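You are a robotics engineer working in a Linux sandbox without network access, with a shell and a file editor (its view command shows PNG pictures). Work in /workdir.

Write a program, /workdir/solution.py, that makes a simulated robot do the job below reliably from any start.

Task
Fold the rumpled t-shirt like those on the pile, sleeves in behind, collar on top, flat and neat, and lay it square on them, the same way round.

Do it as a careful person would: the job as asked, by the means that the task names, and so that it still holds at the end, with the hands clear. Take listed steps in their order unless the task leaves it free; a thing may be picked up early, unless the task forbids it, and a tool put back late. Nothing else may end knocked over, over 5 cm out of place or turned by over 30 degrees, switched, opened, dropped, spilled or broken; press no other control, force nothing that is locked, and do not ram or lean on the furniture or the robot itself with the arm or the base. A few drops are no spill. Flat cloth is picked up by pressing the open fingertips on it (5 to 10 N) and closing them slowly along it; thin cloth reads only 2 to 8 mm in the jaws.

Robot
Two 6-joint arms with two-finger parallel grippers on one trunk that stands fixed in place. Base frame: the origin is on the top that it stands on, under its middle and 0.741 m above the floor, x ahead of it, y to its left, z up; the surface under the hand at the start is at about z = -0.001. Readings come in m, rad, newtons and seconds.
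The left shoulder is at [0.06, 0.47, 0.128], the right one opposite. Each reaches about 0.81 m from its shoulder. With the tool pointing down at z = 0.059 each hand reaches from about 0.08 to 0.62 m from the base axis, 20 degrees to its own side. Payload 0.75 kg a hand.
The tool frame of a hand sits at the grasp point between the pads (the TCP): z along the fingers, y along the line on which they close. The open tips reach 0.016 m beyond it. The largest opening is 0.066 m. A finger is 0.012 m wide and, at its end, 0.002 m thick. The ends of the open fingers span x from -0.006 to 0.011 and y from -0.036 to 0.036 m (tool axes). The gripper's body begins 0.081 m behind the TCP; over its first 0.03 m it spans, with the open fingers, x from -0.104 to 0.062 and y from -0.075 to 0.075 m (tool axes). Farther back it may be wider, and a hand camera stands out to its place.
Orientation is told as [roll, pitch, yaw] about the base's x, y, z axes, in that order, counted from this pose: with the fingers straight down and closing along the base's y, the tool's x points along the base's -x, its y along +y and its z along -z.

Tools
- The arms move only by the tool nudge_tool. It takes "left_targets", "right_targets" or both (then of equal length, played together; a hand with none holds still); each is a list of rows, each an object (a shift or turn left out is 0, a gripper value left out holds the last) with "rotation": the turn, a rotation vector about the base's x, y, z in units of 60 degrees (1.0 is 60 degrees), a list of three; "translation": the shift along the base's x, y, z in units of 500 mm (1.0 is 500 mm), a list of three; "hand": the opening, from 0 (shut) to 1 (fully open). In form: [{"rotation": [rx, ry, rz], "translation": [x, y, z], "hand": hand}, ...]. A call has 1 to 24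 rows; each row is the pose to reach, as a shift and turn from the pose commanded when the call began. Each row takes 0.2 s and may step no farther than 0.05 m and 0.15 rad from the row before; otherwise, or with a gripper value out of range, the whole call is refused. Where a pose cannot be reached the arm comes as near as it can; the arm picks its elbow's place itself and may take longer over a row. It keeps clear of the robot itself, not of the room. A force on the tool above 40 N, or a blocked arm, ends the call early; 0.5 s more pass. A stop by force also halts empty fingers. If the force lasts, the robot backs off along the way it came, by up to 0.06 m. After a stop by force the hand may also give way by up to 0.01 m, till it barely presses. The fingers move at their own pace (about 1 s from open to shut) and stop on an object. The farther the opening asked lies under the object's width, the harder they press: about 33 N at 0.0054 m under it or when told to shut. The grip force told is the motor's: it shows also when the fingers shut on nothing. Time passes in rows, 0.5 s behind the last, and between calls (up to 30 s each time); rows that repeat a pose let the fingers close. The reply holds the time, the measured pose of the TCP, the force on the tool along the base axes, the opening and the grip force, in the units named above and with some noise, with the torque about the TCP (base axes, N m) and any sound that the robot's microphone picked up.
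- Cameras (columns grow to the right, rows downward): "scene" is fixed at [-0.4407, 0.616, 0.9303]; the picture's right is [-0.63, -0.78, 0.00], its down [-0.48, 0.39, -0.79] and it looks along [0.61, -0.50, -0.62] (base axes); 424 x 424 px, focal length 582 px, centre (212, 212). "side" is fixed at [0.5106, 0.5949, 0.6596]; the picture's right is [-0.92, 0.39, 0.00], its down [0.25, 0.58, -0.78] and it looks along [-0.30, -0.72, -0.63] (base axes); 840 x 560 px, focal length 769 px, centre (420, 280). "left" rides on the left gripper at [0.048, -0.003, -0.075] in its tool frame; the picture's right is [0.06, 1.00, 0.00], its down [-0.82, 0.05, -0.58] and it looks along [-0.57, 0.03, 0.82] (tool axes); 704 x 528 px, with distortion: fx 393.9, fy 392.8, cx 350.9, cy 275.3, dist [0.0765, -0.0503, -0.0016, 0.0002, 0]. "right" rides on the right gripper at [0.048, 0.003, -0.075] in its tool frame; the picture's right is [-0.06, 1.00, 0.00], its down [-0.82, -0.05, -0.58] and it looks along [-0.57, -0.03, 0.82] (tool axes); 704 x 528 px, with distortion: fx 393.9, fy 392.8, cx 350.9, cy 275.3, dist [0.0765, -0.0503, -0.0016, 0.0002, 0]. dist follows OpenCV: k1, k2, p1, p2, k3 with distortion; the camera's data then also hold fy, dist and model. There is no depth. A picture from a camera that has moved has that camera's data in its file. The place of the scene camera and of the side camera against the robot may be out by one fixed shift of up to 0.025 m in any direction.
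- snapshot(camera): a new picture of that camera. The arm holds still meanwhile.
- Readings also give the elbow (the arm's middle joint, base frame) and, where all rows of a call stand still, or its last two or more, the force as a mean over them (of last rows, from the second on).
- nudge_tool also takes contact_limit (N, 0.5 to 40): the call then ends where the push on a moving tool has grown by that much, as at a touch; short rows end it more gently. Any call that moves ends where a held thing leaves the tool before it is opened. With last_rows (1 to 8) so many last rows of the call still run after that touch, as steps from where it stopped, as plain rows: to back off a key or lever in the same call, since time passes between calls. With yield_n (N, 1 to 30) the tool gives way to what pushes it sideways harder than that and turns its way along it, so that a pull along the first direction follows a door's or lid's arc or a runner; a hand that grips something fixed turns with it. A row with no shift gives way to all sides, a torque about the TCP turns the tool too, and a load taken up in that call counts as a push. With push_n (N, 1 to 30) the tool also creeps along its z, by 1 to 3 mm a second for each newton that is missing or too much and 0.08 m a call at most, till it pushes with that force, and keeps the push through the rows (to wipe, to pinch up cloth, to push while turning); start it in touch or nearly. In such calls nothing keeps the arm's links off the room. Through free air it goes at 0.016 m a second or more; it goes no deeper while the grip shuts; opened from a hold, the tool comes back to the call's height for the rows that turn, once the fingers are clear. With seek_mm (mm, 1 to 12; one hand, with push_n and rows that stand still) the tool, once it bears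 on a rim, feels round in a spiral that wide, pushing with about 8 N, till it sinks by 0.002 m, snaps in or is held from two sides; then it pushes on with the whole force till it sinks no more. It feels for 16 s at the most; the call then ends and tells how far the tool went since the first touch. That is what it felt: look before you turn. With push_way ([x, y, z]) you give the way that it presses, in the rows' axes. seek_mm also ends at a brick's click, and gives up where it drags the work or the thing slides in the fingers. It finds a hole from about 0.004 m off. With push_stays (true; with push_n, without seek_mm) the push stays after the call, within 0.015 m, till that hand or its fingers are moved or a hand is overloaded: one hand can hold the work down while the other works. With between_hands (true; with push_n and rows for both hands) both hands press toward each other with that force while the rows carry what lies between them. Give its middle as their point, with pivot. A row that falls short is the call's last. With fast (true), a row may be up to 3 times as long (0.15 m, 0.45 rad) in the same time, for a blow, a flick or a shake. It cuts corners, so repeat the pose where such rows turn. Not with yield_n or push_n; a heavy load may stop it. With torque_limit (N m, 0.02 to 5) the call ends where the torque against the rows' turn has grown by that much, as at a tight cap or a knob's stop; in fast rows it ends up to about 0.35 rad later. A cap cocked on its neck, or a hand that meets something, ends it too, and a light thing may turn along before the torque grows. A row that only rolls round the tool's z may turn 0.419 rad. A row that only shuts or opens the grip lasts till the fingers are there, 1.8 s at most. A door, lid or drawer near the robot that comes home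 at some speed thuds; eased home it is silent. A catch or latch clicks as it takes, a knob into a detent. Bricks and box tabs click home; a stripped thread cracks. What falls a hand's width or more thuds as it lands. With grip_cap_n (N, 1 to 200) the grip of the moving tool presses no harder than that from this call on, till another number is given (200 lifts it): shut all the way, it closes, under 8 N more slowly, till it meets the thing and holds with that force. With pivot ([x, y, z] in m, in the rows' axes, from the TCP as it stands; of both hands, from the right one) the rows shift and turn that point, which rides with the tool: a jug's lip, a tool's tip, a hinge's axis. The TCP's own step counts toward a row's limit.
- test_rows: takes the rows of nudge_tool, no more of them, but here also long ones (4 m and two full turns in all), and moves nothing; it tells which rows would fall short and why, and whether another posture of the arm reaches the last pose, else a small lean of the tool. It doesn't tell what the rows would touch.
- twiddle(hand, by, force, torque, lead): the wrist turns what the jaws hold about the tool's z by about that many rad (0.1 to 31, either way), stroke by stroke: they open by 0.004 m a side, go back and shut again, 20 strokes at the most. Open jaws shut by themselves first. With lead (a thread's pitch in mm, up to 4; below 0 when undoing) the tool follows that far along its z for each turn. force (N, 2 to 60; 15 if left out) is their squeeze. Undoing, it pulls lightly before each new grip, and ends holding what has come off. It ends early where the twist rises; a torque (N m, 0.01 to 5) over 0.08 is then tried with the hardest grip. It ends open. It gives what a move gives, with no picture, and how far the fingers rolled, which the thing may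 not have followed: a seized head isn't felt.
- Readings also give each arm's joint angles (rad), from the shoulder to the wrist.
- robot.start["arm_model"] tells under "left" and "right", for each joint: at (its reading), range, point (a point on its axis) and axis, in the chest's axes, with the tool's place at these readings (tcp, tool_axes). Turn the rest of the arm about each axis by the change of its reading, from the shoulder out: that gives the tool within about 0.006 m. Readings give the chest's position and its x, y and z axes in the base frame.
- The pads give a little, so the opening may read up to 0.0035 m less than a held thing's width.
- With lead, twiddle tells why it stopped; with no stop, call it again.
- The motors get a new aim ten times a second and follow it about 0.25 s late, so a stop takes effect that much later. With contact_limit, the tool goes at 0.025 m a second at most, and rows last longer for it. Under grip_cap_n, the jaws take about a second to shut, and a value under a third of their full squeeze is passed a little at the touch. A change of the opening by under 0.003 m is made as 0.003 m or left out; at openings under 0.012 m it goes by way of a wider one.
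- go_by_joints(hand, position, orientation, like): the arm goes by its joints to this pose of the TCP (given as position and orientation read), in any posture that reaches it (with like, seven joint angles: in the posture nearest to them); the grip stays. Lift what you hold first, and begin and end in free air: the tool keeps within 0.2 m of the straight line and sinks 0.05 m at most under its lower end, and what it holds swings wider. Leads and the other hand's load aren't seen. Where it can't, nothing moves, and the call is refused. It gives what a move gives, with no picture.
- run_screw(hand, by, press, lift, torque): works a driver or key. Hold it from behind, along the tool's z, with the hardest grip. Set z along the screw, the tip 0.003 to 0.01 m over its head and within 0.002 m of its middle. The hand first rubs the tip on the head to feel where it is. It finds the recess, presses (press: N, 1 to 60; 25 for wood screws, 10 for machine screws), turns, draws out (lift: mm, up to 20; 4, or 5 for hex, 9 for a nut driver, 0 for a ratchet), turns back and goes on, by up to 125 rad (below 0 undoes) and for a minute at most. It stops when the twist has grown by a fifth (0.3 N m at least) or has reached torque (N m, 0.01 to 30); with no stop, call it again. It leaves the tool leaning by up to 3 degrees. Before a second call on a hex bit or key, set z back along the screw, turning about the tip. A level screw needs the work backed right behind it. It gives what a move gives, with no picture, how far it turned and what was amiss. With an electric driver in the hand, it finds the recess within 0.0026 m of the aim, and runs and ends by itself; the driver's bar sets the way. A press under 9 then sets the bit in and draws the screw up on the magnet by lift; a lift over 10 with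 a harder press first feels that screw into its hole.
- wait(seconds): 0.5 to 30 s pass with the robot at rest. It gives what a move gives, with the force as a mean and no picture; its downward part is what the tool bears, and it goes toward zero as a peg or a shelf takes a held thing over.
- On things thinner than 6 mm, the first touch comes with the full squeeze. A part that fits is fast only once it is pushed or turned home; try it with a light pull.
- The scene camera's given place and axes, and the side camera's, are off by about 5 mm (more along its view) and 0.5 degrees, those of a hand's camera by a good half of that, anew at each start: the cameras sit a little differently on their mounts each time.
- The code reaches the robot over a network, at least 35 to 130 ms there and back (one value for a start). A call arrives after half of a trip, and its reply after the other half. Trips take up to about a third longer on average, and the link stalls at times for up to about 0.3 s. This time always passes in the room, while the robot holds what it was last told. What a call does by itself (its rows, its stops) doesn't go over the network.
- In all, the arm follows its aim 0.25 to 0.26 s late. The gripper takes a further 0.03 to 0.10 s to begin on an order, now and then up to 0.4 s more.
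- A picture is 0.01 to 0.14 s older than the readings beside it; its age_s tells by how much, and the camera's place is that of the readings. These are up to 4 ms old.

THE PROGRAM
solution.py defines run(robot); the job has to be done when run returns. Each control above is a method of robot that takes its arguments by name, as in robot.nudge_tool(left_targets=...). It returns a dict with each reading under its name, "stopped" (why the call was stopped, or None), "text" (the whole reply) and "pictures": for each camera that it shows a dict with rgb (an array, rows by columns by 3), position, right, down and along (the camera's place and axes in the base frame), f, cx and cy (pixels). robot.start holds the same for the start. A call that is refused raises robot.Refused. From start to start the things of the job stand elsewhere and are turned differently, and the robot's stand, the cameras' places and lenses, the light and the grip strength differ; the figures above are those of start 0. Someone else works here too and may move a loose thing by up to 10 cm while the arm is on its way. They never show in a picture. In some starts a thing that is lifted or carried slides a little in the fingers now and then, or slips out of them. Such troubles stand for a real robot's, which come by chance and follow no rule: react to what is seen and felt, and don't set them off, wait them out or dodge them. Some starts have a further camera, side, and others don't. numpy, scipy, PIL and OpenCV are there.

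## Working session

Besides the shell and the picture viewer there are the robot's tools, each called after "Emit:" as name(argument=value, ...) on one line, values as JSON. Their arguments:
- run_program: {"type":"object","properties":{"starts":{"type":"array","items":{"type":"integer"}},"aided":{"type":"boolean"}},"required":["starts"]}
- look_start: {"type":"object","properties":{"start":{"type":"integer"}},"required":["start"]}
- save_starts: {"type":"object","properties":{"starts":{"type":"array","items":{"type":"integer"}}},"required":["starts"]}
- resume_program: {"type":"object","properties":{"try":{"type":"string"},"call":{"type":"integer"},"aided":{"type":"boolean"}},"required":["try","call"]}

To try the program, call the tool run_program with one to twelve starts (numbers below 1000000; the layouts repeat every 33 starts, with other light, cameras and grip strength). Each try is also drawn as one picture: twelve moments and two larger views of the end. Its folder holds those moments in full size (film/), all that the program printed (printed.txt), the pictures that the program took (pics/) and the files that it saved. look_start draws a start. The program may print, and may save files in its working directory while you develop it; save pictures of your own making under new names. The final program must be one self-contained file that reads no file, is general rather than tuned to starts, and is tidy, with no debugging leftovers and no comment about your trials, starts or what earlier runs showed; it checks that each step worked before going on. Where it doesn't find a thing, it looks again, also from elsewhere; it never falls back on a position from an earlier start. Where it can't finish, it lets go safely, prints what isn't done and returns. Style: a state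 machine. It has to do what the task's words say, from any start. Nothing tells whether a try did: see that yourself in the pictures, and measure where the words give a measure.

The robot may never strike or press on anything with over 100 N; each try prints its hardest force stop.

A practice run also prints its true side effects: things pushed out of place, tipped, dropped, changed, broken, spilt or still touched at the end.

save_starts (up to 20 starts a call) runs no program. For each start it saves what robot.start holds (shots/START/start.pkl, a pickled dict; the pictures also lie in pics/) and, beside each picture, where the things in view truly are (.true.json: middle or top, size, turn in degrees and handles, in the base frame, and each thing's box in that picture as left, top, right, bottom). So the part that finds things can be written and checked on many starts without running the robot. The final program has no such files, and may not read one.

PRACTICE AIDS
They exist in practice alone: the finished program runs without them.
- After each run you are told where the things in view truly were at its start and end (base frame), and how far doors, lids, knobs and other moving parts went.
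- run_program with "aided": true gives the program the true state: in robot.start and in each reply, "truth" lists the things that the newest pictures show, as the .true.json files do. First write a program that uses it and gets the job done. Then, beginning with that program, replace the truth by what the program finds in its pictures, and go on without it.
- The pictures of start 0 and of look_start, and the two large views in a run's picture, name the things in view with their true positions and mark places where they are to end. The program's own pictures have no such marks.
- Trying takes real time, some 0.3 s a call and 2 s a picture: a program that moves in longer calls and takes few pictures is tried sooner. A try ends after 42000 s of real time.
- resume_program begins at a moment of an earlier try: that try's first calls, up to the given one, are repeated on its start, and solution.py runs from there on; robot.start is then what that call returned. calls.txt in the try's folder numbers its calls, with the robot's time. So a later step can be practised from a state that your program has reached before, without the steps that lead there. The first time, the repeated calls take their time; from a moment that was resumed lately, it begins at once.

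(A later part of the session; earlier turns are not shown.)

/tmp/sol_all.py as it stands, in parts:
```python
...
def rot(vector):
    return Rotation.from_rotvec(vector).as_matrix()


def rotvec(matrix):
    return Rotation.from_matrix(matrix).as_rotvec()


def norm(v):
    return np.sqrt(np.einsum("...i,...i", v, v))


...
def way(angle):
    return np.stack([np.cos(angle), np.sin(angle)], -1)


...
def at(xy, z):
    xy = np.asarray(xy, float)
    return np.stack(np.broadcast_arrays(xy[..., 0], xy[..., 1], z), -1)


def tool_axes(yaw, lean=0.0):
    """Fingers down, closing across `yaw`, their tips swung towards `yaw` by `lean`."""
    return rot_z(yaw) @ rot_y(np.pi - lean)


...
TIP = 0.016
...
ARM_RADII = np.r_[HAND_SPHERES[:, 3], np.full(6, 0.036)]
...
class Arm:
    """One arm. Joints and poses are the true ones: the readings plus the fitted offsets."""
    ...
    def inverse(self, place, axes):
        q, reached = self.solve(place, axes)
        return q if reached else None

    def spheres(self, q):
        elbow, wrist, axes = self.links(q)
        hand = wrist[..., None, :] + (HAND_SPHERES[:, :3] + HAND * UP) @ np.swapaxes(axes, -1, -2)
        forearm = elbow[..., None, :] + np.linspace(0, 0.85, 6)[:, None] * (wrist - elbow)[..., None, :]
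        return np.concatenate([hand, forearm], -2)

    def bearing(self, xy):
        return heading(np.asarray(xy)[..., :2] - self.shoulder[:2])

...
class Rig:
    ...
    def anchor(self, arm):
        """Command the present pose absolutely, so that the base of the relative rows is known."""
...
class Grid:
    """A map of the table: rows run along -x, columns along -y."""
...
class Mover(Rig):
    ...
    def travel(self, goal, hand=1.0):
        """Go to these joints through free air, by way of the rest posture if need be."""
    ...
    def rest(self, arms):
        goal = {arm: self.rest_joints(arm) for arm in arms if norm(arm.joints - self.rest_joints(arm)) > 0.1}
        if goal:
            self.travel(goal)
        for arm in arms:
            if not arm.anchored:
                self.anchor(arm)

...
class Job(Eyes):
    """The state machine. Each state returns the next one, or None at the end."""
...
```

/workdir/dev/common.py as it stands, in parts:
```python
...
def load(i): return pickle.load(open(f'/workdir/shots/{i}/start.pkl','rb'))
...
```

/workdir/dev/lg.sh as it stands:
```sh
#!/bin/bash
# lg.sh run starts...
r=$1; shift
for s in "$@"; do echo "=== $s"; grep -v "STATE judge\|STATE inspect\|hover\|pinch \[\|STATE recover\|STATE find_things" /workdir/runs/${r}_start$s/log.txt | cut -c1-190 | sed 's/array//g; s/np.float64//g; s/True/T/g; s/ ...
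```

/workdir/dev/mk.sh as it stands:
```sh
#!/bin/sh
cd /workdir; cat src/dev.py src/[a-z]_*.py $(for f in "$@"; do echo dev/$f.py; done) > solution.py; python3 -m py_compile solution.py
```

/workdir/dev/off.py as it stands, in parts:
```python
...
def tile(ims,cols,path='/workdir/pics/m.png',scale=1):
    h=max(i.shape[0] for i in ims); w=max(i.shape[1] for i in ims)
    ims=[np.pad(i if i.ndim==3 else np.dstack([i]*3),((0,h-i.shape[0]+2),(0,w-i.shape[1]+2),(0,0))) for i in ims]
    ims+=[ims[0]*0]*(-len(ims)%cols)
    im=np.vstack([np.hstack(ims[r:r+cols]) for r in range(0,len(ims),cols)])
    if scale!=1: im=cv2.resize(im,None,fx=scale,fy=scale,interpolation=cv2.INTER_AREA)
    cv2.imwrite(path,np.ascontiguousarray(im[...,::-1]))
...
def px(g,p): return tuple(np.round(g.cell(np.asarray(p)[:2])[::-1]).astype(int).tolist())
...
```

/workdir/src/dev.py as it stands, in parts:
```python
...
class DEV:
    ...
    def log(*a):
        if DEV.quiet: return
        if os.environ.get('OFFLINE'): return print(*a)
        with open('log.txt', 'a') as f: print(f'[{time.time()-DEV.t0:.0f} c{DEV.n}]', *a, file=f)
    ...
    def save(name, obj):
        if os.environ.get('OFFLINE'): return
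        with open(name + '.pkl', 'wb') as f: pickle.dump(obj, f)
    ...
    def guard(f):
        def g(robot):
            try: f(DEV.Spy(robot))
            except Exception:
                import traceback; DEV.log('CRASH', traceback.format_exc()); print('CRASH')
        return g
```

Emit:
run_program(starts=[5,6,8,10,11,12,15,19,25,26,29,31], aided=true)

```text
start 5: the program ran to its end; ended at 698 s after 372 calls; force stops 0; side effects: none; picture: runs/050_start5/film.png
truly, at the start (base frame, m): red t-shirt middle [0.167, 0.139, 0.014], its own corners (two of the hem, then the upper outer ends) [[0.112, 0.137, -0.004], [0.174, 0.142, -0.006], [0.173, 0.069, -0.006], [0.173, 0.262, -0.006]], the middle of its top edge [0.223, 0.153, -0.006], 22% lying open; folded red t-shirt middle [0.17, -0.195, 0.024], turned -88.0 degrees; folded red t-shirt middle [0.182, -0.187, 0.003], turned -90.0 degrees
truly, at the end (base frame, m): red t-shirt middle [0.284, 0.134, 0.001], its own corners (two of the hem, then the upper outer ends) [[0.115, 0.043, 0.001], [0.269, 0.313, -0.002], [0.394, 0.314, -0.004], [0.181, -0.018, -0.006]], the middle of its top edge [0.184, 0.191, -0.006], 50% lying open; folded red t-shirt middle [0.167, -0.23, 0.024], turned -85.0 degrees; folded red t-shirt middle [0.179, -0.211, 0.003], turned -89.0 degrees
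Not done

start 6: the program ran to its end; ended at 736 s after 391 calls; force stops 0; side effects: none; picture: runs/050_start6/film.png
truly, at the start (base frame, m): red t-shirt middle [0.157, 0.155, 0.021], its own corners (two of the hem, then the upper outer ends) [[0.104, 0.136, 0.002], [0.161, 0.16, 0.001], [0.184, 0.09, 0.0], [0.123, 0.273, 0.001]], the middle of its top edge [0.206, 0.186, 0.001], 22% lying open; folded red t-shirt middle [0.105, -0.216, 0.03], turned -88.0 degrees; folded red t-shirt middle [0.118, -0.207, 0.009], turned -90.0 degrees
truly, at the end (base frame, m): red t-shirt middle [0.392, 0.081, 0.006], its own corners (two of the hem, then the upper outer ends) [[0.184, 0.231, 0.007], [0.207, -0.087, 0.004], [0.476, -0.146, 0.021], [0.456, 0.322, 0.017]], the middle of its top edge [0.405, 0.075, 0.005], 71% lying open; folded red t-shirt middle [0.105, -0.216, 0.03], turned -88.0 degrees; folded red t-shirt middle [0.118, -0.207, 0.009], turned -90.0 degrees
Not done

start 8: the program ran to its end; ended at 316 s after 160 calls; force stops 0; side effects: team shirt is still touched; picture: runs/050_start8/film.png
truly, at the start (base frame, m): red t-shirt middle [0.175, 0.022, 0.018], its own corners (two of the hem, then the upper outer ends) [[0.119, 0.021, -0.001], [0.181, 0.026, -0.002], [0.18, -0.048, -0.003], [0.18, 0.145, -0.002]], the middle of its top edge [0.231, 0.036, -0.002], 22% lying open; folded red t-shirt middle [0.075, -0.239, 0.027], turned -107.0 degrees; folded red t-shirt middle [0.085, -0.242, 0.006], turned -110.0 degrees
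truly, at the end (base frame, m): red t-shirt middle [0.377, 0.056, 0.014], its own corners (two of the hem, then the upper outer ends) [[0.214, 0.219, 0.006], [0.196, -0.084, 0.006], [0.359, -0.172, 0.011], [0.501, 0.271, 0.001]], the middle of its top edge [0.384, 0.063, 0.035], 62% lying open; folded red t-shirt middle [0.085, -0.242, 0.006], turned -110.0 degrees; folded red t-shirt middle [0.075, -0.239, 0.027], turned -107.0 degrees
CRASH

start 10: the program ran to its end; ended at 470 s after 303 calls; force stops 0; side effects: none; picture: runs/050_start10/film.png
truly, at the start (base frame, m): red t-shirt middle [0.188, 0.238, 0.015], its own corners (two of the hem, then the upper outer ends) [[0.138, 0.214, -0.004], [0.192, 0.244, -0.005], [0.222, 0.177, -0.006], [0.142, 0.352, -0.005]], the middle of its top edge [0.233, 0.274, -0.005], 22% lying open; folded red t-shirt middle [0.206, -0.17, 0.024], turned -62.0 degrees; folded red t-shirt middle [0.211, -0.165, 0.003], turned -64.0 degrees
truly, at the end (base frame, m): red t-shirt middle [0.188, 0.238, 0.015], its own corners (two of the hem, then the upper outer ends) [[0.138, 0.214, -0.004], [0.192, 0.244, -0.005], [0.222, 0.177, -0.006], [0.142, 0.352, -0.005]], the middle of its top edge [0.233, 0.274, -0.005], 22% lying open; folded red t-shirt middle [0.206, -0.17, 0.024], turned -62.0 degrees; folded red t-shirt middle [0.211, -0.165, 0.003], turned -64.0 degrees
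Not done

start 11: the program ran to its end; ended at 429 s after 232 calls; force stops 0; side effects: none; picture: runs/050_start11/film.png
truly, at the start (base frame, m): red t-shirt middle [0.247, -0.237, 0.014], its own corners (two of the hem, then the upper outer ends) [[0.299, -0.219, -0.005], [0.242, -0.243, -0.006], [0.22, -0.172, -0.007], [0.278, -0.356, -0.006]], the middle of its top edge [0.197, -0.267, -0.006], 22% lying open; folded red t-shirt middle [0.232, 0.229, 0.023], turned 82.0 degrees; folded red t-shirt middle [0.222, 0.23, 0.002], turned 80.0 degrees; cleaner bottle middle [0.464, 0.864, 0.039], turned 86.0 degrees
truly, at the end (base frame, m): red t-shirt middle [0.244, 0.222, 0.048], its own corners (two of the hem, then the upper outer ends) [[0.155, 0.189, 0.044], [0.179, 0.297, 0.035], [0.231, 0.269, 0.042], [0.272, 0.185, 0.041]], the middle of its top edge [0.123, 0.23, 0.035], 31% lying open; folded red t-shirt middle [0.232, 0.229, 0.023], turned 82.0 degrees; folded red t-shirt middle [0.222, 0.23, 0.002], turned 80.0 degrees

start 12: the program ran to its end; ended at 501 s after 329 calls; force stops 0; side effects: none; picture: runs/050_start12/film.png
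truly, at the start (base frame, m): red t-shirt middle [0.073, 0.207, 0.016], its own corners (two of the hem, then the upper outer ends) [[0.02, 0.192, -0.002], [0.078, 0.212, -0.004], [0.096, 0.14, -0.004], [0.048, 0.327, -0.004]], the middle of its top edge [0.124, 0.234, -0.004], 22% lying open; folded red t-shirt middle [0.246, -0.15, 0.026], turned -59.0 degrees; folded red t-shirt middle [0.252, -0.139, 0.005], turned -61.0 degrees
truly, at the end (base frame, m): red t-shirt middle [0.073, 0.207, 0.016], its own corners (two of the hem, then the upper outer ends) [[0.02, 0.192, -0.002], [0.078, 0.212, -0.004], [0.096, 0.14, -0.004], [0.048, 0.327, -0.004]], the middle of its top edge [0.124, 0.234, -0.004], 22% lying open; folded red t-shirt middle [0.246, -0.15, 0.026], turned -59.0 degrees; folded red t-shirt middle [0.252, -0.139, 0.005], turned -61.0 degrees
Not done

start 15: the program ran to its end; ended at 618 s after 354 calls; force stops 0; side effects: none; picture: runs/050_start15/film.png
truly, at the start (base frame, m): red t-shirt middle [0.167, -0.22, 0.015], its own corners (two of the hem, then the upper outer ends) [[0.208, -0.182, -0.004], [0.165, -0.227, -0.005], [0.117, -0.171, -0.006], [0.245, -0.315, -0.006]], the middle of its top edge [0.135, -0.268, -0.005], 22% lying open; folded red t-shirt middle [0.297, 0.152, 0.024], turned 76.0 degrees; folded red t-shirt middle [0.288, 0.156, 0.003], turned 74.0 degrees
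truly, at the end (base frame, m): red t-shirt middle [0.242, -0.16, 0.002], its own corners (two of the hem, then the upper outer ends) [[0.426, -0.299, -0.005], [0.196, -0.415, 0.011], [0.286, -0.133, -0.006], [0.335, 0.027, -0.001]], the middle of its top edge [0.134, 0.021, -0.004], 62% lying open; folded red t-shirt middle [0.32, 0.173, 0.024], turned 61.0 degrees; folded red t-shirt middle [0.304, 0.168, 0.003], turned 62.0 degrees
Not done

start 19: the program ran to its end; ended at 426 s after 228 calls; force stops 0; side effects: none; picture: runs/050_start19/film.png
truly, at the start (base frame, m): red t-shirt middle [0.109, -0.125, 0.012], its own corners (two of the hem, then the upper outer ends) [[0.16, -0.102, -0.007], [0.105, -0.131, -0.008], [0.077, -0.063, -0.009], [0.154, -0.24, -0.008]], the middle of its top edge [0.064, -0.16, -0.008], 22% lying open
truly, at the end (base frame, m): red t-shirt middle [0.057, 0.244, 0.046], its own corners (two of the hem, then the upper outer ends) [[0.003, 0.144, 0.039], [-0.036, 0.263, 0.04], [0.049, 0.29, 0.037], [0.08, 0.198, 0.033]], the middle of its top edge [-0.051, 0.197, 0.034], 30% lying open; folded red t-shirt middle [0.045, 0.231, 0.021], turned 119.0 degrees; folded red t-shirt middle [0.039, 0.216, 0.0], turned 116.0 degrees

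start 25: the program ran to its end; ended at 406 s after 226 calls; force stops 0; side effects: none; picture: runs/050_start25/film.png
truly, at the start (base frame, m): red t-shirt middle [0.12, -0.114, 0.019], its own corners (two of the hem, then the upper outer ends) [[0.171, -0.091, 0.001], [0.116, -0.119, -0.001], [0.089, -0.051, -0.001], [0.162, -0.229, -0.001]], the middle of its top edge [0.074, -0.148, -0.001], 22% lying open; folded red t-shirt middle [0.141, 0.171, 0.029], turned 75.0 degrees; folded red t-shirt middle [0.131, 0.175, 0.008], turned 72.0 degrees
truly, at the end (base frame, m): red t-shirt middle [0.152, 0.168, 0.054], its own corners (two of the hem, then the upper outer ends) [[0.046, 0.137, 0.041], [0.093, 0.236, 0.041], [0.157, 0.231, 0.04], [0.121, 0.109, 0.04]], the middle of its top edge [0.038, 0.207, 0.044], 30% lying open; folded red t-shirt middle [0.141, 0.171, 0.029], turned 75.0 degrees; folded red t-shirt middle [0.131, 0.175, 0.008], turned 72.0 degrees

start 26: the program ran to its end; ended at 734 s after 388 calls; force stops 0; side effects: none; picture: runs/050_start26/film.png
truly, at the start (base frame, m): red t-shirt middle [0.206, -0.056, 0.02], its own corners (two of the hem, then the upper outer ends) [[0.158, -0.083, 0.002], [0.21, -0.049, 0.0], [0.244, -0.115, 0.0], [0.154, 0.056, 0.0]], the middle of its top edge [0.25, -0.017, 0.0], 22% lying open; folded red t-shirt middle [0.261, -0.314, 0.03], turned -117.0 degrees; folded red t-shirt middle [0.269, -0.311, 0.009], turned -120.0 degrees
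truly, at the end (base frame, m): red t-shirt middle [0.357, 0.07, 0.005], its own corners (two of the hem, then the upper outer ends) [[0.162, 0.242, 0.0], [0.152, -0.065, 0.007], [0.439, -0.174, 0.019], [0.458, 0.302, 0.006]], the middle of its top edge [0.375, 0.07, 0.005], 73% lying open; folded red t-shirt middle [0.259, -0.36, 0.03], turned -123.0 degrees; folded red t-shirt middle [0.266, -0.348, 0.009], turned -123.0 degrees
Not done

start 29: the program ran to its end; ended at 209 s after 117 calls; force stops 0; side effects: team shirt is still touched; picture: runs/050_start29/film.png
truly, at the start (base frame, m): red t-shirt middle [0.089, -0.139, 0.016], its own corners (two of the hem, then the upper outer ends) [[0.144, -0.133, -0.003], [0.083, -0.143, -0.004], [0.077, -0.07, -0.004], [0.095, -0.262, -0.004]], the middle of its top edge [0.035, -0.158, -0.004], 22% lying open; folded red t-shirt middle [0.186, 0.196, 0.026], turned 61.0 degrees; folded red t-shirt middle [0.177, 0.194, 0.005], turned 59.0 degrees
truly, at the end (base frame, m): red t-shirt middle [0.24, -0.115, 0.004], its own corners (two of the hem, then the upper outer ends) [[0.383, -0.165, -0.121], [0.354, 0.1, 0.004], [0.098, 0.078, 0.002], [0.206, -0.379, 0.002]], the middle of its top edge [0.128, -0.158, -0.003], 73% lying open; folded red t-shirt middle [0.186, 0.196, 0.026], turned 61.0 degrees; folded red t-shirt middle [0.177, 0.194, 0.005], turned 59.0 degrees
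CRASH

start 31: the program ran to its end; ended at 212 s after 114 calls; force stops 0; side effects: team shirt is still touched; picture: runs/050_start31/film.png
truly, at the start (base frame, m): red t-shirt middle [0.184, -0.171, 0.019], its own corners (two of the hem, then the upper outer ends) [[0.24, -0.166, 0.0], [0.179, -0.176, -0.001], [0.174, -0.102, -0.001], [0.188, -0.294, -0.001]], the middle of its top edge [0.129, -0.189, -0.001], 22% lying open; cleaner bottle middle [0.494, 0.831, 0.045], turned 83.0 degrees; suede brush middle [0.419, 0.87, 0.014], turned 173.0 degrees
truly, at the end (base frame, m): red t-shirt middle [0.268, -0.253, 0.011], its own corners (two of the hem, then the upper outer ends) [[0.44, -0.32, -0.084], [0.403, -0.051, 0.01], [0.137, -0.056, 0.008], [0.225, -0.518, 0.005]], the middle of its top edge [0.171, -0.285, -0.001], 75% lying open; folded red t-shirt middle [0.316, 0.055, 0.029], turned 84.0 degrees; folded red t-shirt middle [0.306, 0.053, 0.008], turned 82.0 degrees
CRASH
```

```bash
cd /workdir; for s in 8 29 31; do grep -A30 CRASH runs/050_start$s/log.txt | tail -8 | cut -c1-220; tail -3 runs/050_start$s/moves.txt | cut -c1-420; done; dev/lg.sh 050 10 12 5 6 | cut -c1-150
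```

```text
  File "solution.py", line 914, in plan
    ways = [reaches(arm, holds, self.room) for arm, holds in choices.items()]
            ~~~~~~~^^^^^^^^^^^^^^^^^^^^^^^
  File "solution.py", line 893, in reaches
    ways = [Reach(arm, hold, roll, room) for hold in holds for roll in (np.pi / 2, -np.pi / 2)]
                                                     ^^^^^
TypeError: 'Hold' object is not iterable

[845 c157] t 310.3 11 {} | r [ 0.33  -0.084  0.3  ] err [  30.    2. -203.] F [0.4, 0.3, -0.3] op 0.00 0.0032 32.0 | l [0.357 0.222 0.3  ] err [  48.    2. -201.] F [3.1, -1.8, 1.4] op 0.00 0.0006 0.1 stopped in row 4 (left hand): the held thing left the tool; the commanded pose is now the measured one
[858 c158] t 312.1 4 {} | l [0.408 0.223 0.189] err [ -1.   1. -10.] F [-0.1, 0.9, -4.4] op 0.30 0.0196 0.0
[875 c159] t 314.8 10 {} | l [0.263 0.382 0.239] err [ 5. -4.  7.] F [5.0, -3.7, 3.1] op 1.00 0.0658 0.1
  File "solution.py", line 914, in plan
    ways = [reaches(arm, holds, self.room) for arm, holds in choices.items()]
            ~~~~~~~^^^^^^^^^^^^^^^^^^^^^^^
  File "solution.py", line 893, in reaches
    ways = [Reach(arm, hold, roll, room) for hold in holds for roll in (np.pi / 2, -np.pi / 2)]
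                                                     ^^^^^
TypeError: 'Hold' object is not iterable

[564 c114] t 204.2 9 {} | r [ 0.273 -0.275  0.298] err [  18.    0. -201.] F [0.3, 0.2, -0.3] op 0.00 0.0 0.1 | l [0.237 0.033 0.299] err [ -22.   -5. -208.] F [1.4, -3.8, 1.1] op 0.00 0.0038 6.5 stopped in row 3 (right hand): the held thing left the tool; the commanded pose is now the measured one
[579 c115] t 205.5 4 {} | r [ 0.292 -0.274  0.187] err [ 1.  1. -5.] F [0.2, -0.4, -4.4] op 0.30 0.02 0.1
[606 c116] t 208.1 10 {} | r [ 0.271 -0.378  0.24 ] err [3. 5. 0.] F [4.6, 1.9, 3.4] op 1.00 0.066 0.1
  File "solution.py", line 914, in plan
    ways = [reaches(arm, holds, self.room) for arm, holds in choices.items()]
            ~~~~~~~^^^^^^^^^^^^^^^^^^^^^^^
  File "solution.py", line 893, in reaches
    ways = [Reach(arm, hold, roll, room) for hold in holds for roll in (np.pi / 2, -np.pi / 2)]
                                                     ^^^^^
TypeError: 'Hold' object is not iterable

[566 c111] t 206.6 4 {} | r [ 0.318 -0.41   0.145] err [ -5.  -1. -44.] F [1.7, 0.4, 0.8] op 0.00 0.0005 0.1 | l [ 0.241 -0.121  0.151] err [  2.   5. -64.] F [-2.4, 5.5, -0.4] op 0.00 0.0029 32.4 stopped in row 3 (right hand): the held thing left the tool; the commanded pose is now the measured one
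[582 c112] t 208.0 4 {} | r [ 0.315 -0.41   0.19 ] err [-0. -0. -7.] F [0.7, -0.6, -3.6] op 0.30 0.0194 0.1
[612 c113] t 211.0 12 {} | r [ 0.278 -0.374  0.241] err [ 2. -0. -5.] F [0.6, -0.2, -4.2] op 1.00 0.066 0.1
=== 10

M1 c63] match 61 8 .21 .005 F [FFFF] hang 1.12 TROUBLE a pinch caught no cloth 
M2 c81] match 60 8 .21 .004 F [FFFF] hang 1.12 TROUBLE a pinch caught no cloth 
M3 c99] match 61 8 .21 .004 F [FFFF] hang 1.12 TROUBLE a pinch caught no cloth 
M4 c117] match 61 8 .21 .005 F [FFFF] hang 1.12 TROUBLE a pinch caught no cloth 
M5 c135] match 60 8 .2 .004 F [FFFF] hang 1.12 TROUBLE a pinch caught no cloth 
M6 c153] match 60 8 .21 .004 F [FFFF] hang 1.12 TROUBLE a pinch caught no cloth 
M7 c171] match 60 8 .2 .004 F [FFFF] hang 1.12 TROUBLE a pinch caught no cloth 
M8 c189] match 60 8 .2 .004 F [FFFF] hang 1.12 TROUBLE a pinch caught no cloth 
M9 c207] match 61 8 .21 .004 F [FFFF] hang 1.12 TROUBLE a pinch caught no cloth 
M10 c225] match 60 7 .21 .004 F [FFFF] hang 1.12 TROUBLE a pinch caught no cloth 
M11 c243] match 61 7 .2 .004 F [FFFF] hang 1.12 TROUBLE a pinch caught no cloth 
M12 c261] match 61 8 .21 .004 F [FFFF] hang 1.12 TROUBLE a pinch caught no cloth 
M13 c279] match 61 8 .21 .004 F [FFFF] hang 1.12 TROUBLE a pinch caught no cloth 
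M14 c297] match 60 8 .21 .005 F [FFFF] hang 1.12 TROUBLE a pinch caught no cloth 
=== 12

M1 c63] match 60 9 .2 .006 F [FFFF] hang 1.35 TROUBLE a pinch caught no cloth 
M2 c83] match 62 9 .21 .005 F [FFFF] hang 1.35 TROUBLE a pinch caught no cloth 
M3 c103] match 61 9 .2 .006 F [FFFF] hang 1.35 TROUBLE a pinch caught no cloth 
M4 c123] match 60 9 .2 .005 F [FFFF] hang 1.35 TROUBLE a pinch caught no cloth 
M5 c143] match 60 9 .2 .005 F [FFFF] hang 1.35 TROUBLE a pinch caught no cloth 
M6 c163] match 61 9 .2 .005 F [FFFF] hang 1.35 TROUBLE a pinch caught no cloth 
M7 c183] match 61 9 .2 .005 F [FFFF] hang 1.35 TROUBLE a pinch caught no cloth 
M8 c203] match 62 9 .21 .006 F [FFFF] hang 1.35 TROUBLE a pinch caught no cloth 
M9 c223] match 61 9 .2 .005 F [FFFF] hang 1.35 TROUBLE a pinch caught no cloth 
M10 c243] match 62 9 .2 .005 F [FFFF] hang 1.35 TROUBLE a pinch caught no cloth 
M11 c263] match 62 9 .2 .005 F [FFFF] hang 1.35 TROUBLE a pinch caught no cloth 
M12 c283] match 61 9 .2 .005 F [FFFF] hang 1.35 TROUBLE a pinch caught no cloth 
M13 c303] match 61 9 .2 .005 F [FFFF] hang 1.35 TROUBLE a pinch caught no cloth 
M14 c323] match 61 9 .2 .006 F [FFFF] hang 1.35 TROUBLE a pinch caught no cloth 
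=== 5

M1 c63] match 61 10 .2 .007 F [FFFF] hang .9 
M2 c84] match 138 27 .47 .0 T [TFFF] spread .6 
M3 c108] match 176 62 .61 .004 F [TTTF] spread .48 
M4 c132] match 204 78 .71 .009 F [TTTT] halve 1.18 
M5 c155] half [.325 .227 .203 .202 .179] relay 1.18 
M6 c178] half [.33  .23  .236 .194 .202] tug .07 
M7 c200] half [.322 .188 .193 .218 .216] relay 1.18 
M8 c223] half [.323 .231 .237 .199 .202] tug .1 
M9 c245] half [.319 .218 .217 .206 .225] tug .08 
M10 c268] half [.315 .189 .194 .203 .235] start_over hang .86 
M11 c289] match 97 16 .37 .0 F [FFFT] hang_by_lowest 1.07 
M12 c310] match 88 7 .33 .01 F [FTFT] spread .57 
M13 c334] match 199 92 .65 .002 F [TTTF] spread .64 
M14 c358] match 207 74 .71 .009 F [TTTT] halve 1.18 
=== 6

M1 c62] match 62 10 .2 .005 F [FFFF] hang .89 
M2 c83] match 123 32 .46 .0 T [TFFF] spread .48 
M3 c107] match 169 63 .59 .007 F [TTTF] spread .57 
M4 c132] match 238 96 .74 .0 F [TTTT] halve 1.26 
M5 c156] half [.321 .229 .217 .243 .185] tug .08 
M6 c179] half [.323 .21  .192 .254 .229] relay 1.2 
M7 c203] half [.323 .232 .237 .197 .205] tug .05 
M8 c226] half [.314 .215 .205 .188 .193] tug .08 
M9 c249] half [.32  .202 .199 .206 .191] tug .13 TROUBLE the cloth slippedor an arm was stopped 
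M10 c286] match 101 4 .43 .003 F [FTFF] hang 1.21 
M11 c308] match 94 1 .35 .0 F [TTFF] hang_by_lowest 1.2 
M12 c329] match 71 12 .29 .017 T [FFFT] spread .72 
M13 c353] match 116 14 .54 .006 F [FFFF] spread .4 
M14 c377] match 183 73 .62 .002 F [TTFT] spread .47 
```

```bash
cd /workdir && for s in 10 12; do grep -B2 -A2 push_way runs/050_start$s/moves.txt | head -17 | cut -c1-260; echo; done; for s in 8 29 31; do grep -B1 -A1 push_way runs/050_start$s/moves.txt | tail -3 | cut -c1-330; echo; done; grep -h " cal " runs/050_start{10,12,8,29,31}/log.txt | cut -c1-200
```

```text
[121 c64] t 120.7 5 {} | l [0.149 0.348 0.082] err [1. 0. 0.] F [3.9, -3.7, 0.4] op 0.45 0.0299 0.0
[124 c66] t 121.8 4 {} | l [0.146 0.346 0.016] err [ 2. -1. 21.] F [0.4, -1.7, 3.1] op 0.45 0.0299 0.0
[126 c67] t 122.6 7 {'push_n': 5, 'push_way': [0, 0, -1]} | l [0.146 0.346 0.016] err [ 2. -1. 20.] F [1.3, -1.1, 3.2] op 0.45 0.0299 0.0
[130 c69] t 123.9 1 {} | l [0.146 0.346 0.032] err [ 1. -0.  3.] F [-0.3, 1.0, 1.4] op 0.00 0.0 25.6
[133 c70] t 125.9 4 {} | l [0.159 0.347 0.121] err [-2.  2. -5.] F [-1.9, 0.4, -3.7] op 0.30 0.02 0.0 | r [ 0.269 -0.382  0.332] err [-2. -0. -7.] F [-3.3, -1.5, -4.8] op 0.30 0.0196 0.1
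--
[149 c82] t 146.8 5 {} | l [0.149 0.348 0.082] err [ 1.  3. -1.] F [3.6, -2.5, 1.2] op 0.61 0.04 0.1
[151 c84] t 147.9 4 {} | l [0.146 0.347 0.016] err [ 4.  0. 27.] F [2.1, -0.7, 3.6] op 0.61 0.0398 0.0
[153 c85] t 148.7 7 {'push_n': 7, 'push_way': [0, 0, -1]} | l [0.146 0.347 0.016] err [ 4.  0. 26.] F [1.9, -1.0, 4.0] op 0.61 0.04 0.1
[156 c87] t 150.2 1 {} | l [0.146 0.347 0.038] err [3. 0. 3.] F [0.0, -1.1, 1.0] op 0.00 0.0 25.3
[158 c88] t 152.3 4 {} | l [0.159 0.347 0.127] err [ 0.  4. -4.] F [-1.0, 0.0, -3.7] op 0.30 0.02 0.0 | r [ 0.269 -0.382  0.331] err [-2.  0. -9.] F [-5.3, 0.0, -5.0] op 0.30 0.0205 0.0
--
[175 c100] t 174.0 5 {} | l [0.149 0.348 0.082] err [ 1.  3. -2.] F [4.7, -3.4, 0.8] op 0.76 0.0497 0.1
[176 c102] t 175.1 4 {} | l [0.146 0.346 0.016] err [ 4.  0. 37.] F [1.0, -2.3, 2.9] op 0.76 0.0497 0.0
[177 c103] t 175.9 7 {'push_n': 9, 'push_way': [0, 0, -1]} | l [0.146 0.346 0.016] err [ 4. -0. 36.] F [2.0, -0.8, 3.3] op 0.76 0.0497 0.0
[178 c105] t 177.4 1 {} | l [0.146 0.346 0.048] err [4. 1. 3.] F [1.8, -1.0, 2.2] op 0.00 0.0 25.7
[179 c106] t 179.3 4 {} | l [0.158 0.346 0.137] err [-2.  3. -5.] F [-0.2, 0.2, -2.9] op 0.30 0.02 0.1 | r [ 0.269 -0.382  0.331] err [-1. -2. -8.] F [-4.0, -1.5, -5.7] op 0.30 0.0205 0.1

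[117 c64] t 119.1 8 {} | l [0.031 0.325 0.085] err [ 7. -4.  6.] F [-1.0, -3.8, 2.0] op 0.45 0.03 0.0
[122 c66] t 120.6 4 {} | l [0.033 0.326 0.019] err [ 8. -5. 12.] F [-0.2, -2.2, 4.2] op 0.45 0.03 0.0
[128 c67] t 121.3 7 {'push_n': 5, 'push_way': [0, 0, -1]} | l [0.033 0.326 0.019] err [ 8. -5. 12.] F [-0.3, -1.0, 4.3] op 0.45 0.03 0.0
[138 c69] t 122.5 1 {} | l [0.033 0.326 0.028] err [ 8. -5.  4.] F [0.1, -0.2, 2.6] op 0.00 0.0 20.1
[146 c70] t 124.5 4 {} | l [0.013 0.321 0.113] err [14. -1. -2.] F [0.7, 0.7, -3.9] op 0.30 0.0199 0.1 | r [ 0.264 -0.382  0.332] err [  0.  -1. -10.] F [-4.3, 0.5, -5.0] op 0.30 0.0196 0.0
--
[165 c84] t 148.5 8 {} | l [0.031 0.325 0.085] err [ 6. -5.  3.] F [0.4, -1.5, 3.6] op 0.61 0.04 0.1
[166 c86] t 149.5 4 {} | l [0.033 0.326 0.019] err [ 6. -7. 32.] F [0.6, -0.8, 3.6] op 0.61 0.04 0.0
[166 c87] t 150.2 7 {'push_n': 7, 'push_way': [0, 0, -1]} | l [0.033 0.326 0.019] err [ 6. -7. 32.] F [1.0, -1.4, 3.3] op 0.61 0.04 0.0
[168 c89] t 151.4 1 {} | l [0.033 0.326 0.048] err [ 6. -7.  3.] F [1.5, 0.3, 2.2] op 0.00 0.0 20.1
[169 c90] t 153.5 4 {} | l [0.013 0.321 0.133] err [ 9. -4. -2.] F [0.7, -0.1, -4.0] op 0.30 0.0199 0.0 | r [ 0.264 -0.382  0.331] err [ 1. -1. -5.] F [-5.0, -3.2, -5.5] op 0.30 0.0202 0.1
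--
[187 c104] t 177.5 8 {} | l [0.031 0.325 0.085] err [ 9. -5.  2.] F [-1.2, -5.8, 0.6] op 0.76 0.0501 0.2
[188 c106] t 178.5 4 {} | l [0.033 0.326 0.019] err [ 6. -9. 38.] F [0.7, -1.3, 4.0] op 0.76 0.0501 0.1
[189 c107] t 179.3 7 {'push_n': 9, 'push_way': [0, 0, -1]} | l [0.033 0.326 0.019] err [  6. -10.  37.] F [0.3, -0.6, 2.5] op 0.76 0.0501 0.0
[190 c109] t 180.7 1 {} | l [0.033 0.326 0.052] err [  6. -10.   3.] F [1.2, -0.8, 3.5] op 0.00 0.0 18.5
[191 c110] t 182.6 4 {} | l [0.013 0.321 0.138] err [11. -6. -4.] F [0.5, 0.1, -4.4] op 0.30 0.0199 0.3 | r [ 0.264 -0.382  0.331] err [-0. -0. -7.] F [-4.3, -0.2, -3.9] op 0.30 0.0204 0.0

[717 c152] t 300.5 4 {} | r [ 0.362 -0.078  0.024] err [ 0. -2. -6.] F [0.9, 0.8, 2.6] op 0.45 0.0298 0.1 | l [0.406 0.221 0.024] err [ 2.  2. -1.] F [1.4, -0.9, 2.5] op 0.45 0.03 0.0
[734 c153] t 302.5 7 {'push_n': 5, 'push_way': [0, 0, -1]} | r [ 0.362 -0.078  0.024] err [  1.  -1. -10.] F [-0.1, 0.0, 8.5] op 0.45 0.0298 0.0 | l [0.406 0.221 0.024] err [  4.   1. -10.] F [0.9, -1.0, 11.1] op 0.45 0.0299 0.0
[820 c156] t 308.4 1 {} | r [ 0.362 -0.078  0.01 ] err [2. 0. 4.] F [4.2, 5.5, 8.3] op 0.00 0.0034 32.6 | l [0.406 0.221 0.01 ] err [ 5. -1.  4.] F [4.2, -2.2, 12.2] op 0.00 0.0024 5.6

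[429 c109] t 194.7 4 {} | r [ 0.294 -0.27   0.021] err [-1. -1. -1.] F [1.3, -0.1, 2.3] op 0.45 0.0304 0.0 | l [0.218 0.024 0.025] err [-2.  1. -5.] F [-0.9, -1.4, 2.2] op 0.45 0.03 0.1
[448 c110] t 196.7 7 {'push_n': 5, 'push_way': [0, 0, -1]} | r [ 0.294 -0.27   0.021] err [ 0.  0. -9.] F [-0.1, 0.1, 11.2] op 0.45 0.0304 0.1 | l [0.218 0.024 0.025] err [ -1.   0. -12.] F [0.1, -2.1, 10.0] op 0.45 0.03 0.0
[540 c113] t 202.4 1 {} | r [ 0.294 -0.27   0.008] err [1. 1. 4.] F [2.0, 1.4, 9.5] op 0.00 0.0016 5.9 | l [0.218 0.024 0.009] err [-1.  0.  4.] F [-0.9, 0.3, 9.3] op 0.00 0.0038 7.3

[454 c106] t 197.2 4 {} | r [ 0.318 -0.41   0.023] err [-1.  0.  0.] F [1.8, 0.9, 3.5] op 0.45 0.0298 0.1 | l [ 0.241 -0.12   0.028] err [-1.  2. -7.] F [0.1, -1.4, 3.5] op 0.45 0.0295 0.1
[477 c107] t 199.1 7 {'push_n': 5, 'push_way': [0, 0, -1]} | r [ 0.318 -0.41   0.023] err [ 1.  1. -7.] F [1.5, 0.0, 8.9] op 0.45 0.0298 0.0 | l [ 0.241 -0.12   0.028] err [ -1.   1. -15.] F [-1.5, 1.4, 8.3] op 0.45 0.0295 0.0
[542 c110] t 204.8 1 {} | r [ 0.318 -0.41   0.012] err [1. 1. 4.] F [2.6, 0.6, 7.7] op 0.00 0.0022 5.2 | l [ 0.241 -0.12   0.009] err [4. 0. 4.] F [-1.7, 4.3, 5.9] op 0.00 0.0029 33.1

[52 c40] cal 1120 [0.565 1.445] [array([ 2.229, -0.206,  0.121, -6.575,  0.558,  0.474]), array([ 0.284, -0.016,  0.349,  0.106, -0.809, -3.08 ])] -0.005
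[84 c53] cal 1154 [0.522 1.367] [array([ 2.277, -0.125,  0.045, -6.596,  0.631,  0.511]), array([ 0.32 , -0.153,  0.335,  0.05 , -0.737, -3.009])] -0.00787062533192778
[55 c40] cal 639 [0.34  0.854] [array([-0.406,  0.024, -0.722,  2.04 ,  1.183, -3.069]), array([ 0.528,  0.443, -0.042, -0.768, -1.306, -2.761])] -0.005
[74 c52] cal 640 [0.33  0.836] [array([-0.375,  0.076, -0.622,  2.026,  1.096, -3.102]), array([ 0.527,  0.399, -0.046, -0.766, -1.3  , -2.759])] -0.00428285151250914
[52 c40] cal 788 [0.422 1.484] [array([-0.143,  0.516, -0.625,  0.441, -1.319,  0.473]), array([ 0.944, -0.299, -0.353, -3.081, -0.805,  1.363])] -0.005
[85 c52] cal 851 [0.413 1.184] [array([-0.119,  0.392, -0.597,  0.428, -1.321,  0.487]), array([ 0.92 ,  0.08 , -0.422, -3.101, -0.82 ,  1.423])] -0.00418298078645545
[50 c40] cal 809 [0.388 0.93 ] [array([-0.958,  0.144, -0.422,  1.784, -3.17 , -1.722]), array([-0.957, -0.243,  0.096,  0.66 ,  0.169, -3.634])] -0.005
[66 c52] cal 820 [0.364 0.93 ] [array([-0.959,  0.205, -0.464,  1.779, -3.159, -1.722]), array([-0.971, -0.24 ,  0.088,  0.673,  0.171, -3.616])] -0.003730177440561436
[53 c40] cal 974 [0.41  0.922] [array([ 0.636, -0.379, -0.058, -3.327,  1.121, -2.563]), array([-0.262,  0.155,  0.008, -0.33 ,  2.582,  2.391])] -0.005
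[75 c52] cal 971 [0.398 0.945] [array([ 0.639, -0.302, -0.072, -3.338,  1.044, -2.563]), array([-0.302, -0.032,  0.084, -0.335,  2.587,  2.368])] -0.003063589144948674
```

```bash
cd /workdir && grep -n "" runs/050_start10/calls.txt | sed -n 64,70p | cut -c1-300; ls runs/050_start10/pics | head -70 | tail -22 | tr '\n' ' '; ls runs/050_start10/film; cat dev/mont.py
```

```text
64:64 120.7 s nudge_tool
65:65 120.8 s snapshot
66:66 121.8 s nudge_tool
67:67 122.6 s nudge_tool
68:68 122.7 s snapshot
69:69 123.9 s nudge_tool
70:70 125.9 s nudge_tool
077_left.json 077_left.png 079_left.json 079_left.png 083_left.json 083_left.png 086_left.json 086_left.png 094_left.json 094_left.png 096_left.json 096_left.png 098_left.json 098_left.png 100_left.json 100_left.png 104_left.json 104_left.png 107_left.json 107_left.png 114_left.json 114_left.png 00_0s.png
01_24s.png
02_49s.png
03_65s.png
04_90s.png
05_124s.png
06_162s.png
07_214s.png
08_267s.png
09_313s.png
10_387s.png
11_470s.png
import sys,cv2,numpy as np,os
# mont.py out cols width files...
out,cols,w=sys.argv[1],int(sys.argv[2]),int(sys.argv[3]); ims=[]
for f in sys.argv[4:]:
    im=cv2.imread(f)
    if im is None: continue
    im=cv2.resize(im,(w,int(im.shape[0]*w/im.shape[1])),interpolation=cv2.INTER_AREA if im.shape[1]>w else cv2.INTER_CUBIC)
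    t=f.replace('runs/','').replace('pics/','').replace('start','s').replace('.png','').replace('.jpg','')
    cv2.putText(im,t,(3,14),0,0.45,(0,0,0),3);cv2.putText(im,t,(3,14),0,0.45,(0,255,255),1); ims.append(im)
rows=[]
for r in range(0,len(ims),cols):
    R=ims[r:r+cols]; h=max(i.shape[0] for i in R)
    R=[np.pad(i,((0,h-i.shape[0]),(0,0),(0,0))) for i in R]; R+=[R[0]*0]*(cols-len(R)); rows.append(np.hstack(R))
cv2.imwrite(out,np.vstack(rows))
```

```bash
cd /workdir && python3 dev/mont.py pics/m.png 3 520 runs/050_start10/pics/{065,068,104}_left.png runs/050_start10/film/05_124s.png runs/050_start12/pics/{068,108}_left.png; ls runs/050_start12/film
```

```text
00_0s.png
01_26s.png
02_49s.png
03_81s.png
04_115s.png
05_144s.png
06_173s.png
07_214s.png
08_266s.png
09_330s.png
10_410s.png
11_501s.png[ WARN:0@0.011] global loadsave.cpp:275 findDecoder imread_('runs/050_start10/pics/065_left.png'): can't open/read file: check file path/integrity
[ WARN:0@0.011] global loadsave.cpp:275 findDecoder imread_('runs/050_start10/pics/068_left.png'): can't open/read file: check file path/integrity
[ WARN:0@0.033] global loadsave.cpp:275 findDecoder imread_('runs/050_start12/pics/068_left.png'): can't open/read file: check file path/integrity
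```

View /workdir/pics/m.png

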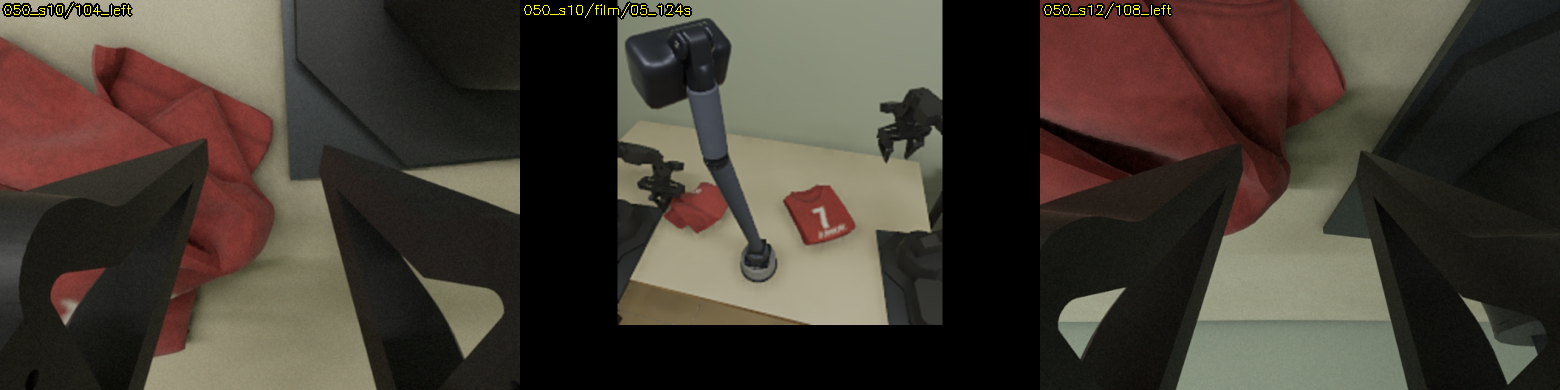

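```bash
cd /workdir && cat > dev/p1.py <<'E'
@DEV.guard
def run(robot):
    J=Job(robot); J.rest(J.arms); a=J.left; rng=np.random.default_rng(1); out=[]
    q=a.inverse(np.array([0.2,0.3,0.16]),tool_axes(a.bearing([0.2,0.3]))); J.travel({a:q},hand=0.45); J.anchor(a)
    def row(p,r,h): return {"translation": ((p - a.commanded[0]) / 0.5).tolist(), "rotation": (rotvec(r @ a.commanded[1].T) / np.radians(60)).tolist(), "hand": h}
    while len(out)<500:
        b=rng.uniform(-2.0,0.3); d=rng.uniform(0.12,0.24); xy=a.shoulder[:2]+d*way(b)
        ax=rot(at(rng.normal(0,0.2,2),0))@tool_axes(b+rng.uniform(-2,2)); p=at(xy,rng.choice([0.0,0.0,0.05,0.12]))-TIP*ax[:,2]
        q=a.inverse(p,ax)
        if q is None or a.inverse(at(p,0.2),ax) is None: continue
        try: t=robot.test_rows(left_targets=[row(at(p,0.2),ax,0.45),row(p,ax,0.45)])
        except robot.Refused as e: DEV.log('ref',e); continue
        out.append((q,p,ax,t['text']))
        if len(out)==1: DEV.log({k:v for k,v in t.items() if k!='pictures'})
    DEV.save('guard',out)
E
dev/mk.sh p1
```

```text
(no output)
```

Emit:
run_program(starts=[3], aided=true)

```text
start 3: the program ran to its end; ended at 36 s after 505 calls; force stops 0; side effects: none; picture: runs/051_start3/film.png
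truly, at the start (base frame, m): red t-shirt middle [0.182, -0.033, 0.014], its own corners (two of the hem, then the upper outer ends) [[0.231, -0.007, -0.004], [0.179, -0.039, -0.006], [0.146, 0.027, -0.006], [0.232, -0.146, -0.006]], the middle of its top edge [0.138, -0.071, -0.006], 22% lying open; folded red t-shirt middle [0.319, 0.276, 0.024], turned 62.0 degrees; folded red t-shirt middle [0.31, 0.272, 0.003], turned 59.0 degrees
truly, at the end (base frame, m): red t-shirt middle [0.182, -0.033, 0.014], its own corners (two of the hem, then the upper outer ends) [[0.231, -0.007, -0.004], [0.179, -0.039, -0.006], [0.146, 0.027, -0.006], [0.232, -0.146, -0.006]], the middle of its top edge [0.138, -0.071, -0.006], 22% lying open; folded red t-shirt middle [0.319, 0.276, 0.024], turned 62.0 degrees; folded red t-shirt middle [0.31, 0.272, 0.003], turned 59.0 degrees
```

```bash
cd /workdir/dev && cut -c1-600 ../runs/051_start3/log.txt | head -3; cat > t18.py <<'E'
from off import *
import re,collections
D=pickle.load(open('../runs/051_start3/guard.pkl','rb'))
def core(t): return ' '.join(l for l in t.split('\n') if not l.startswith(('left_','right_','chest','time_s')))
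print(*collections.Counter(re.sub(r'-?[\d.]{3,}','#',core(t))[:260] for *_,t in D).most_common(8),sep='\n')
E
python3 t18.py
```

```text
[3 c6] {'stopped': None, 'text': 'every row is in reach', 'every row is in reach': '', 'truth': [{'name': 'red t-shirt', 'centre': [0.182, -0.033, 0.014], 'corners': [[0.292, -0.01, 0.008], [0.174, 0.062, 0.009], [0.078, -0.07, 0.003], [0.244, -0.146, -0.002]], 'top_z': 0.057, 'own_corners': [[0.231, -0.007, -0.004], [0.179, -0.039, -0.006], [0.146, 0.027, -0.006], [0.232, -0.146, -0.006]], 'lies_open': 0.22, 'neck': [0.138, -0.071, -0.006]}, {'name': 'folded red t-shirt', 'centre': [0.319, 0.276, 0.024], 'size': [0.189, 0.229, 0.021], 'yaw': 62.0, 'tilt': 0, 'foot_top_z': [0.013, 0.034]}, {'n
('every row is in reach', 390)
("left hand would fall short: row 2 (row 2: the arm would meet the robot's body; short by # m and # rad; no clear posture reaches the last pose from here; it does with the tool turned by [#, #, #] rad about the base axes)", 73)
("left hand would fall short: row 2 (row 2: the arm would meet the robot's body; short by # m and # rad; no clear posture reaches the last pose from here)", 35)
("left hand would fall short: row 2 (row 2: the arm would meet the robot's body; short by # m and # rad; another posture of the arm reaches the last pose)", 2)
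```

```bash
cd /workdir/dev && cat > t18.py <<'E'
from off import *
import re
D=pickle.load(open('../runs/051_start3/guard.pkl','rb')); a=Arm('left',1)
Q=np.array([d[0] for d in D]); bad=np.array(['short' in d[3] for d in D]); S=a.spheres(Q)
P=np.array([d[1] for d in D]);A=np.array([d[2] for d in D])
def gaps(cx,hx,hy,R,top):
    e=np.maximum(abs(S[...,:2]-[cx,0.47])-[hx,hy],0)
    return (np.hypot(np.maximum(norm(e)-R,0),np.maximum(S[...,2]-top,0))-ARM_RADII).min(-1)
g=gaps(0.06,0,0,0.07,0.16); print('now: bad gaps',np.percentile(g[bad],[10,50,90,97,100]),'good',np.percentile(g[~bad],[0,3,10,30]))
res=[]
for cx in (0,0.02,0.04,0.06):
  for hx in (0,0.02,0.04,0.06,0.09,0.12):
    for hy in (0,0.02,0.04,0.07,0.1):
      for R in (0,0.02,0.04,0.06,0.08,0.1):
        for top in (0.04,0.06,0.08,0.1,0.13,0.16):
            g=gaps(cx,hx,hy,R,top); th=np.percentile(g[bad],98); res.append(((g[~bad]<=th).sum(),cx,hx,hy,R,top,round(th,3),round(g[bad].max(),3)))
for r in sorted(res)[:8]: print(*r)
im=np.full((400,400,3),255,'u1'); G=Grid((-0.1,0.2),(0.3,0.6),0.001)
for p,b in zip(P,bad):
    if p[2]<0.03: cv2.circle(im,px(G,p),3,(255,0,0) if b else (0,160,0),-1)
cv2.rectangle(im,px(G,(0.168,0.6)),px(G,(-0.168,0.36)),(0,0,0)); tile([im],1)
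E
python3 t18.py
```

```text
now: bad gaps [-0.032 -0.001  0.027  0.03   0.035] good [-0.01   0.013  0.025  0.045]
24 0.06 0 0 0.04 0.08 0.069 0.084
25 0.06 0 0 0.02 0.08 0.087 0.102
26 0.06 0.02 0.02 0.04 0.1 0.04 0.053
27 0.04 0.02 0 0.04 0.08 0.069 0.084
27 0.06 0 0 0 0.06 0.113 0.126
27 0.06 0 0 0 0.08 0.106 0.119
27 0.06 0 0 0.02 0.06 0.095 0.11
27 0.06 0 0 0.06 0.1 0.045 0.06
```

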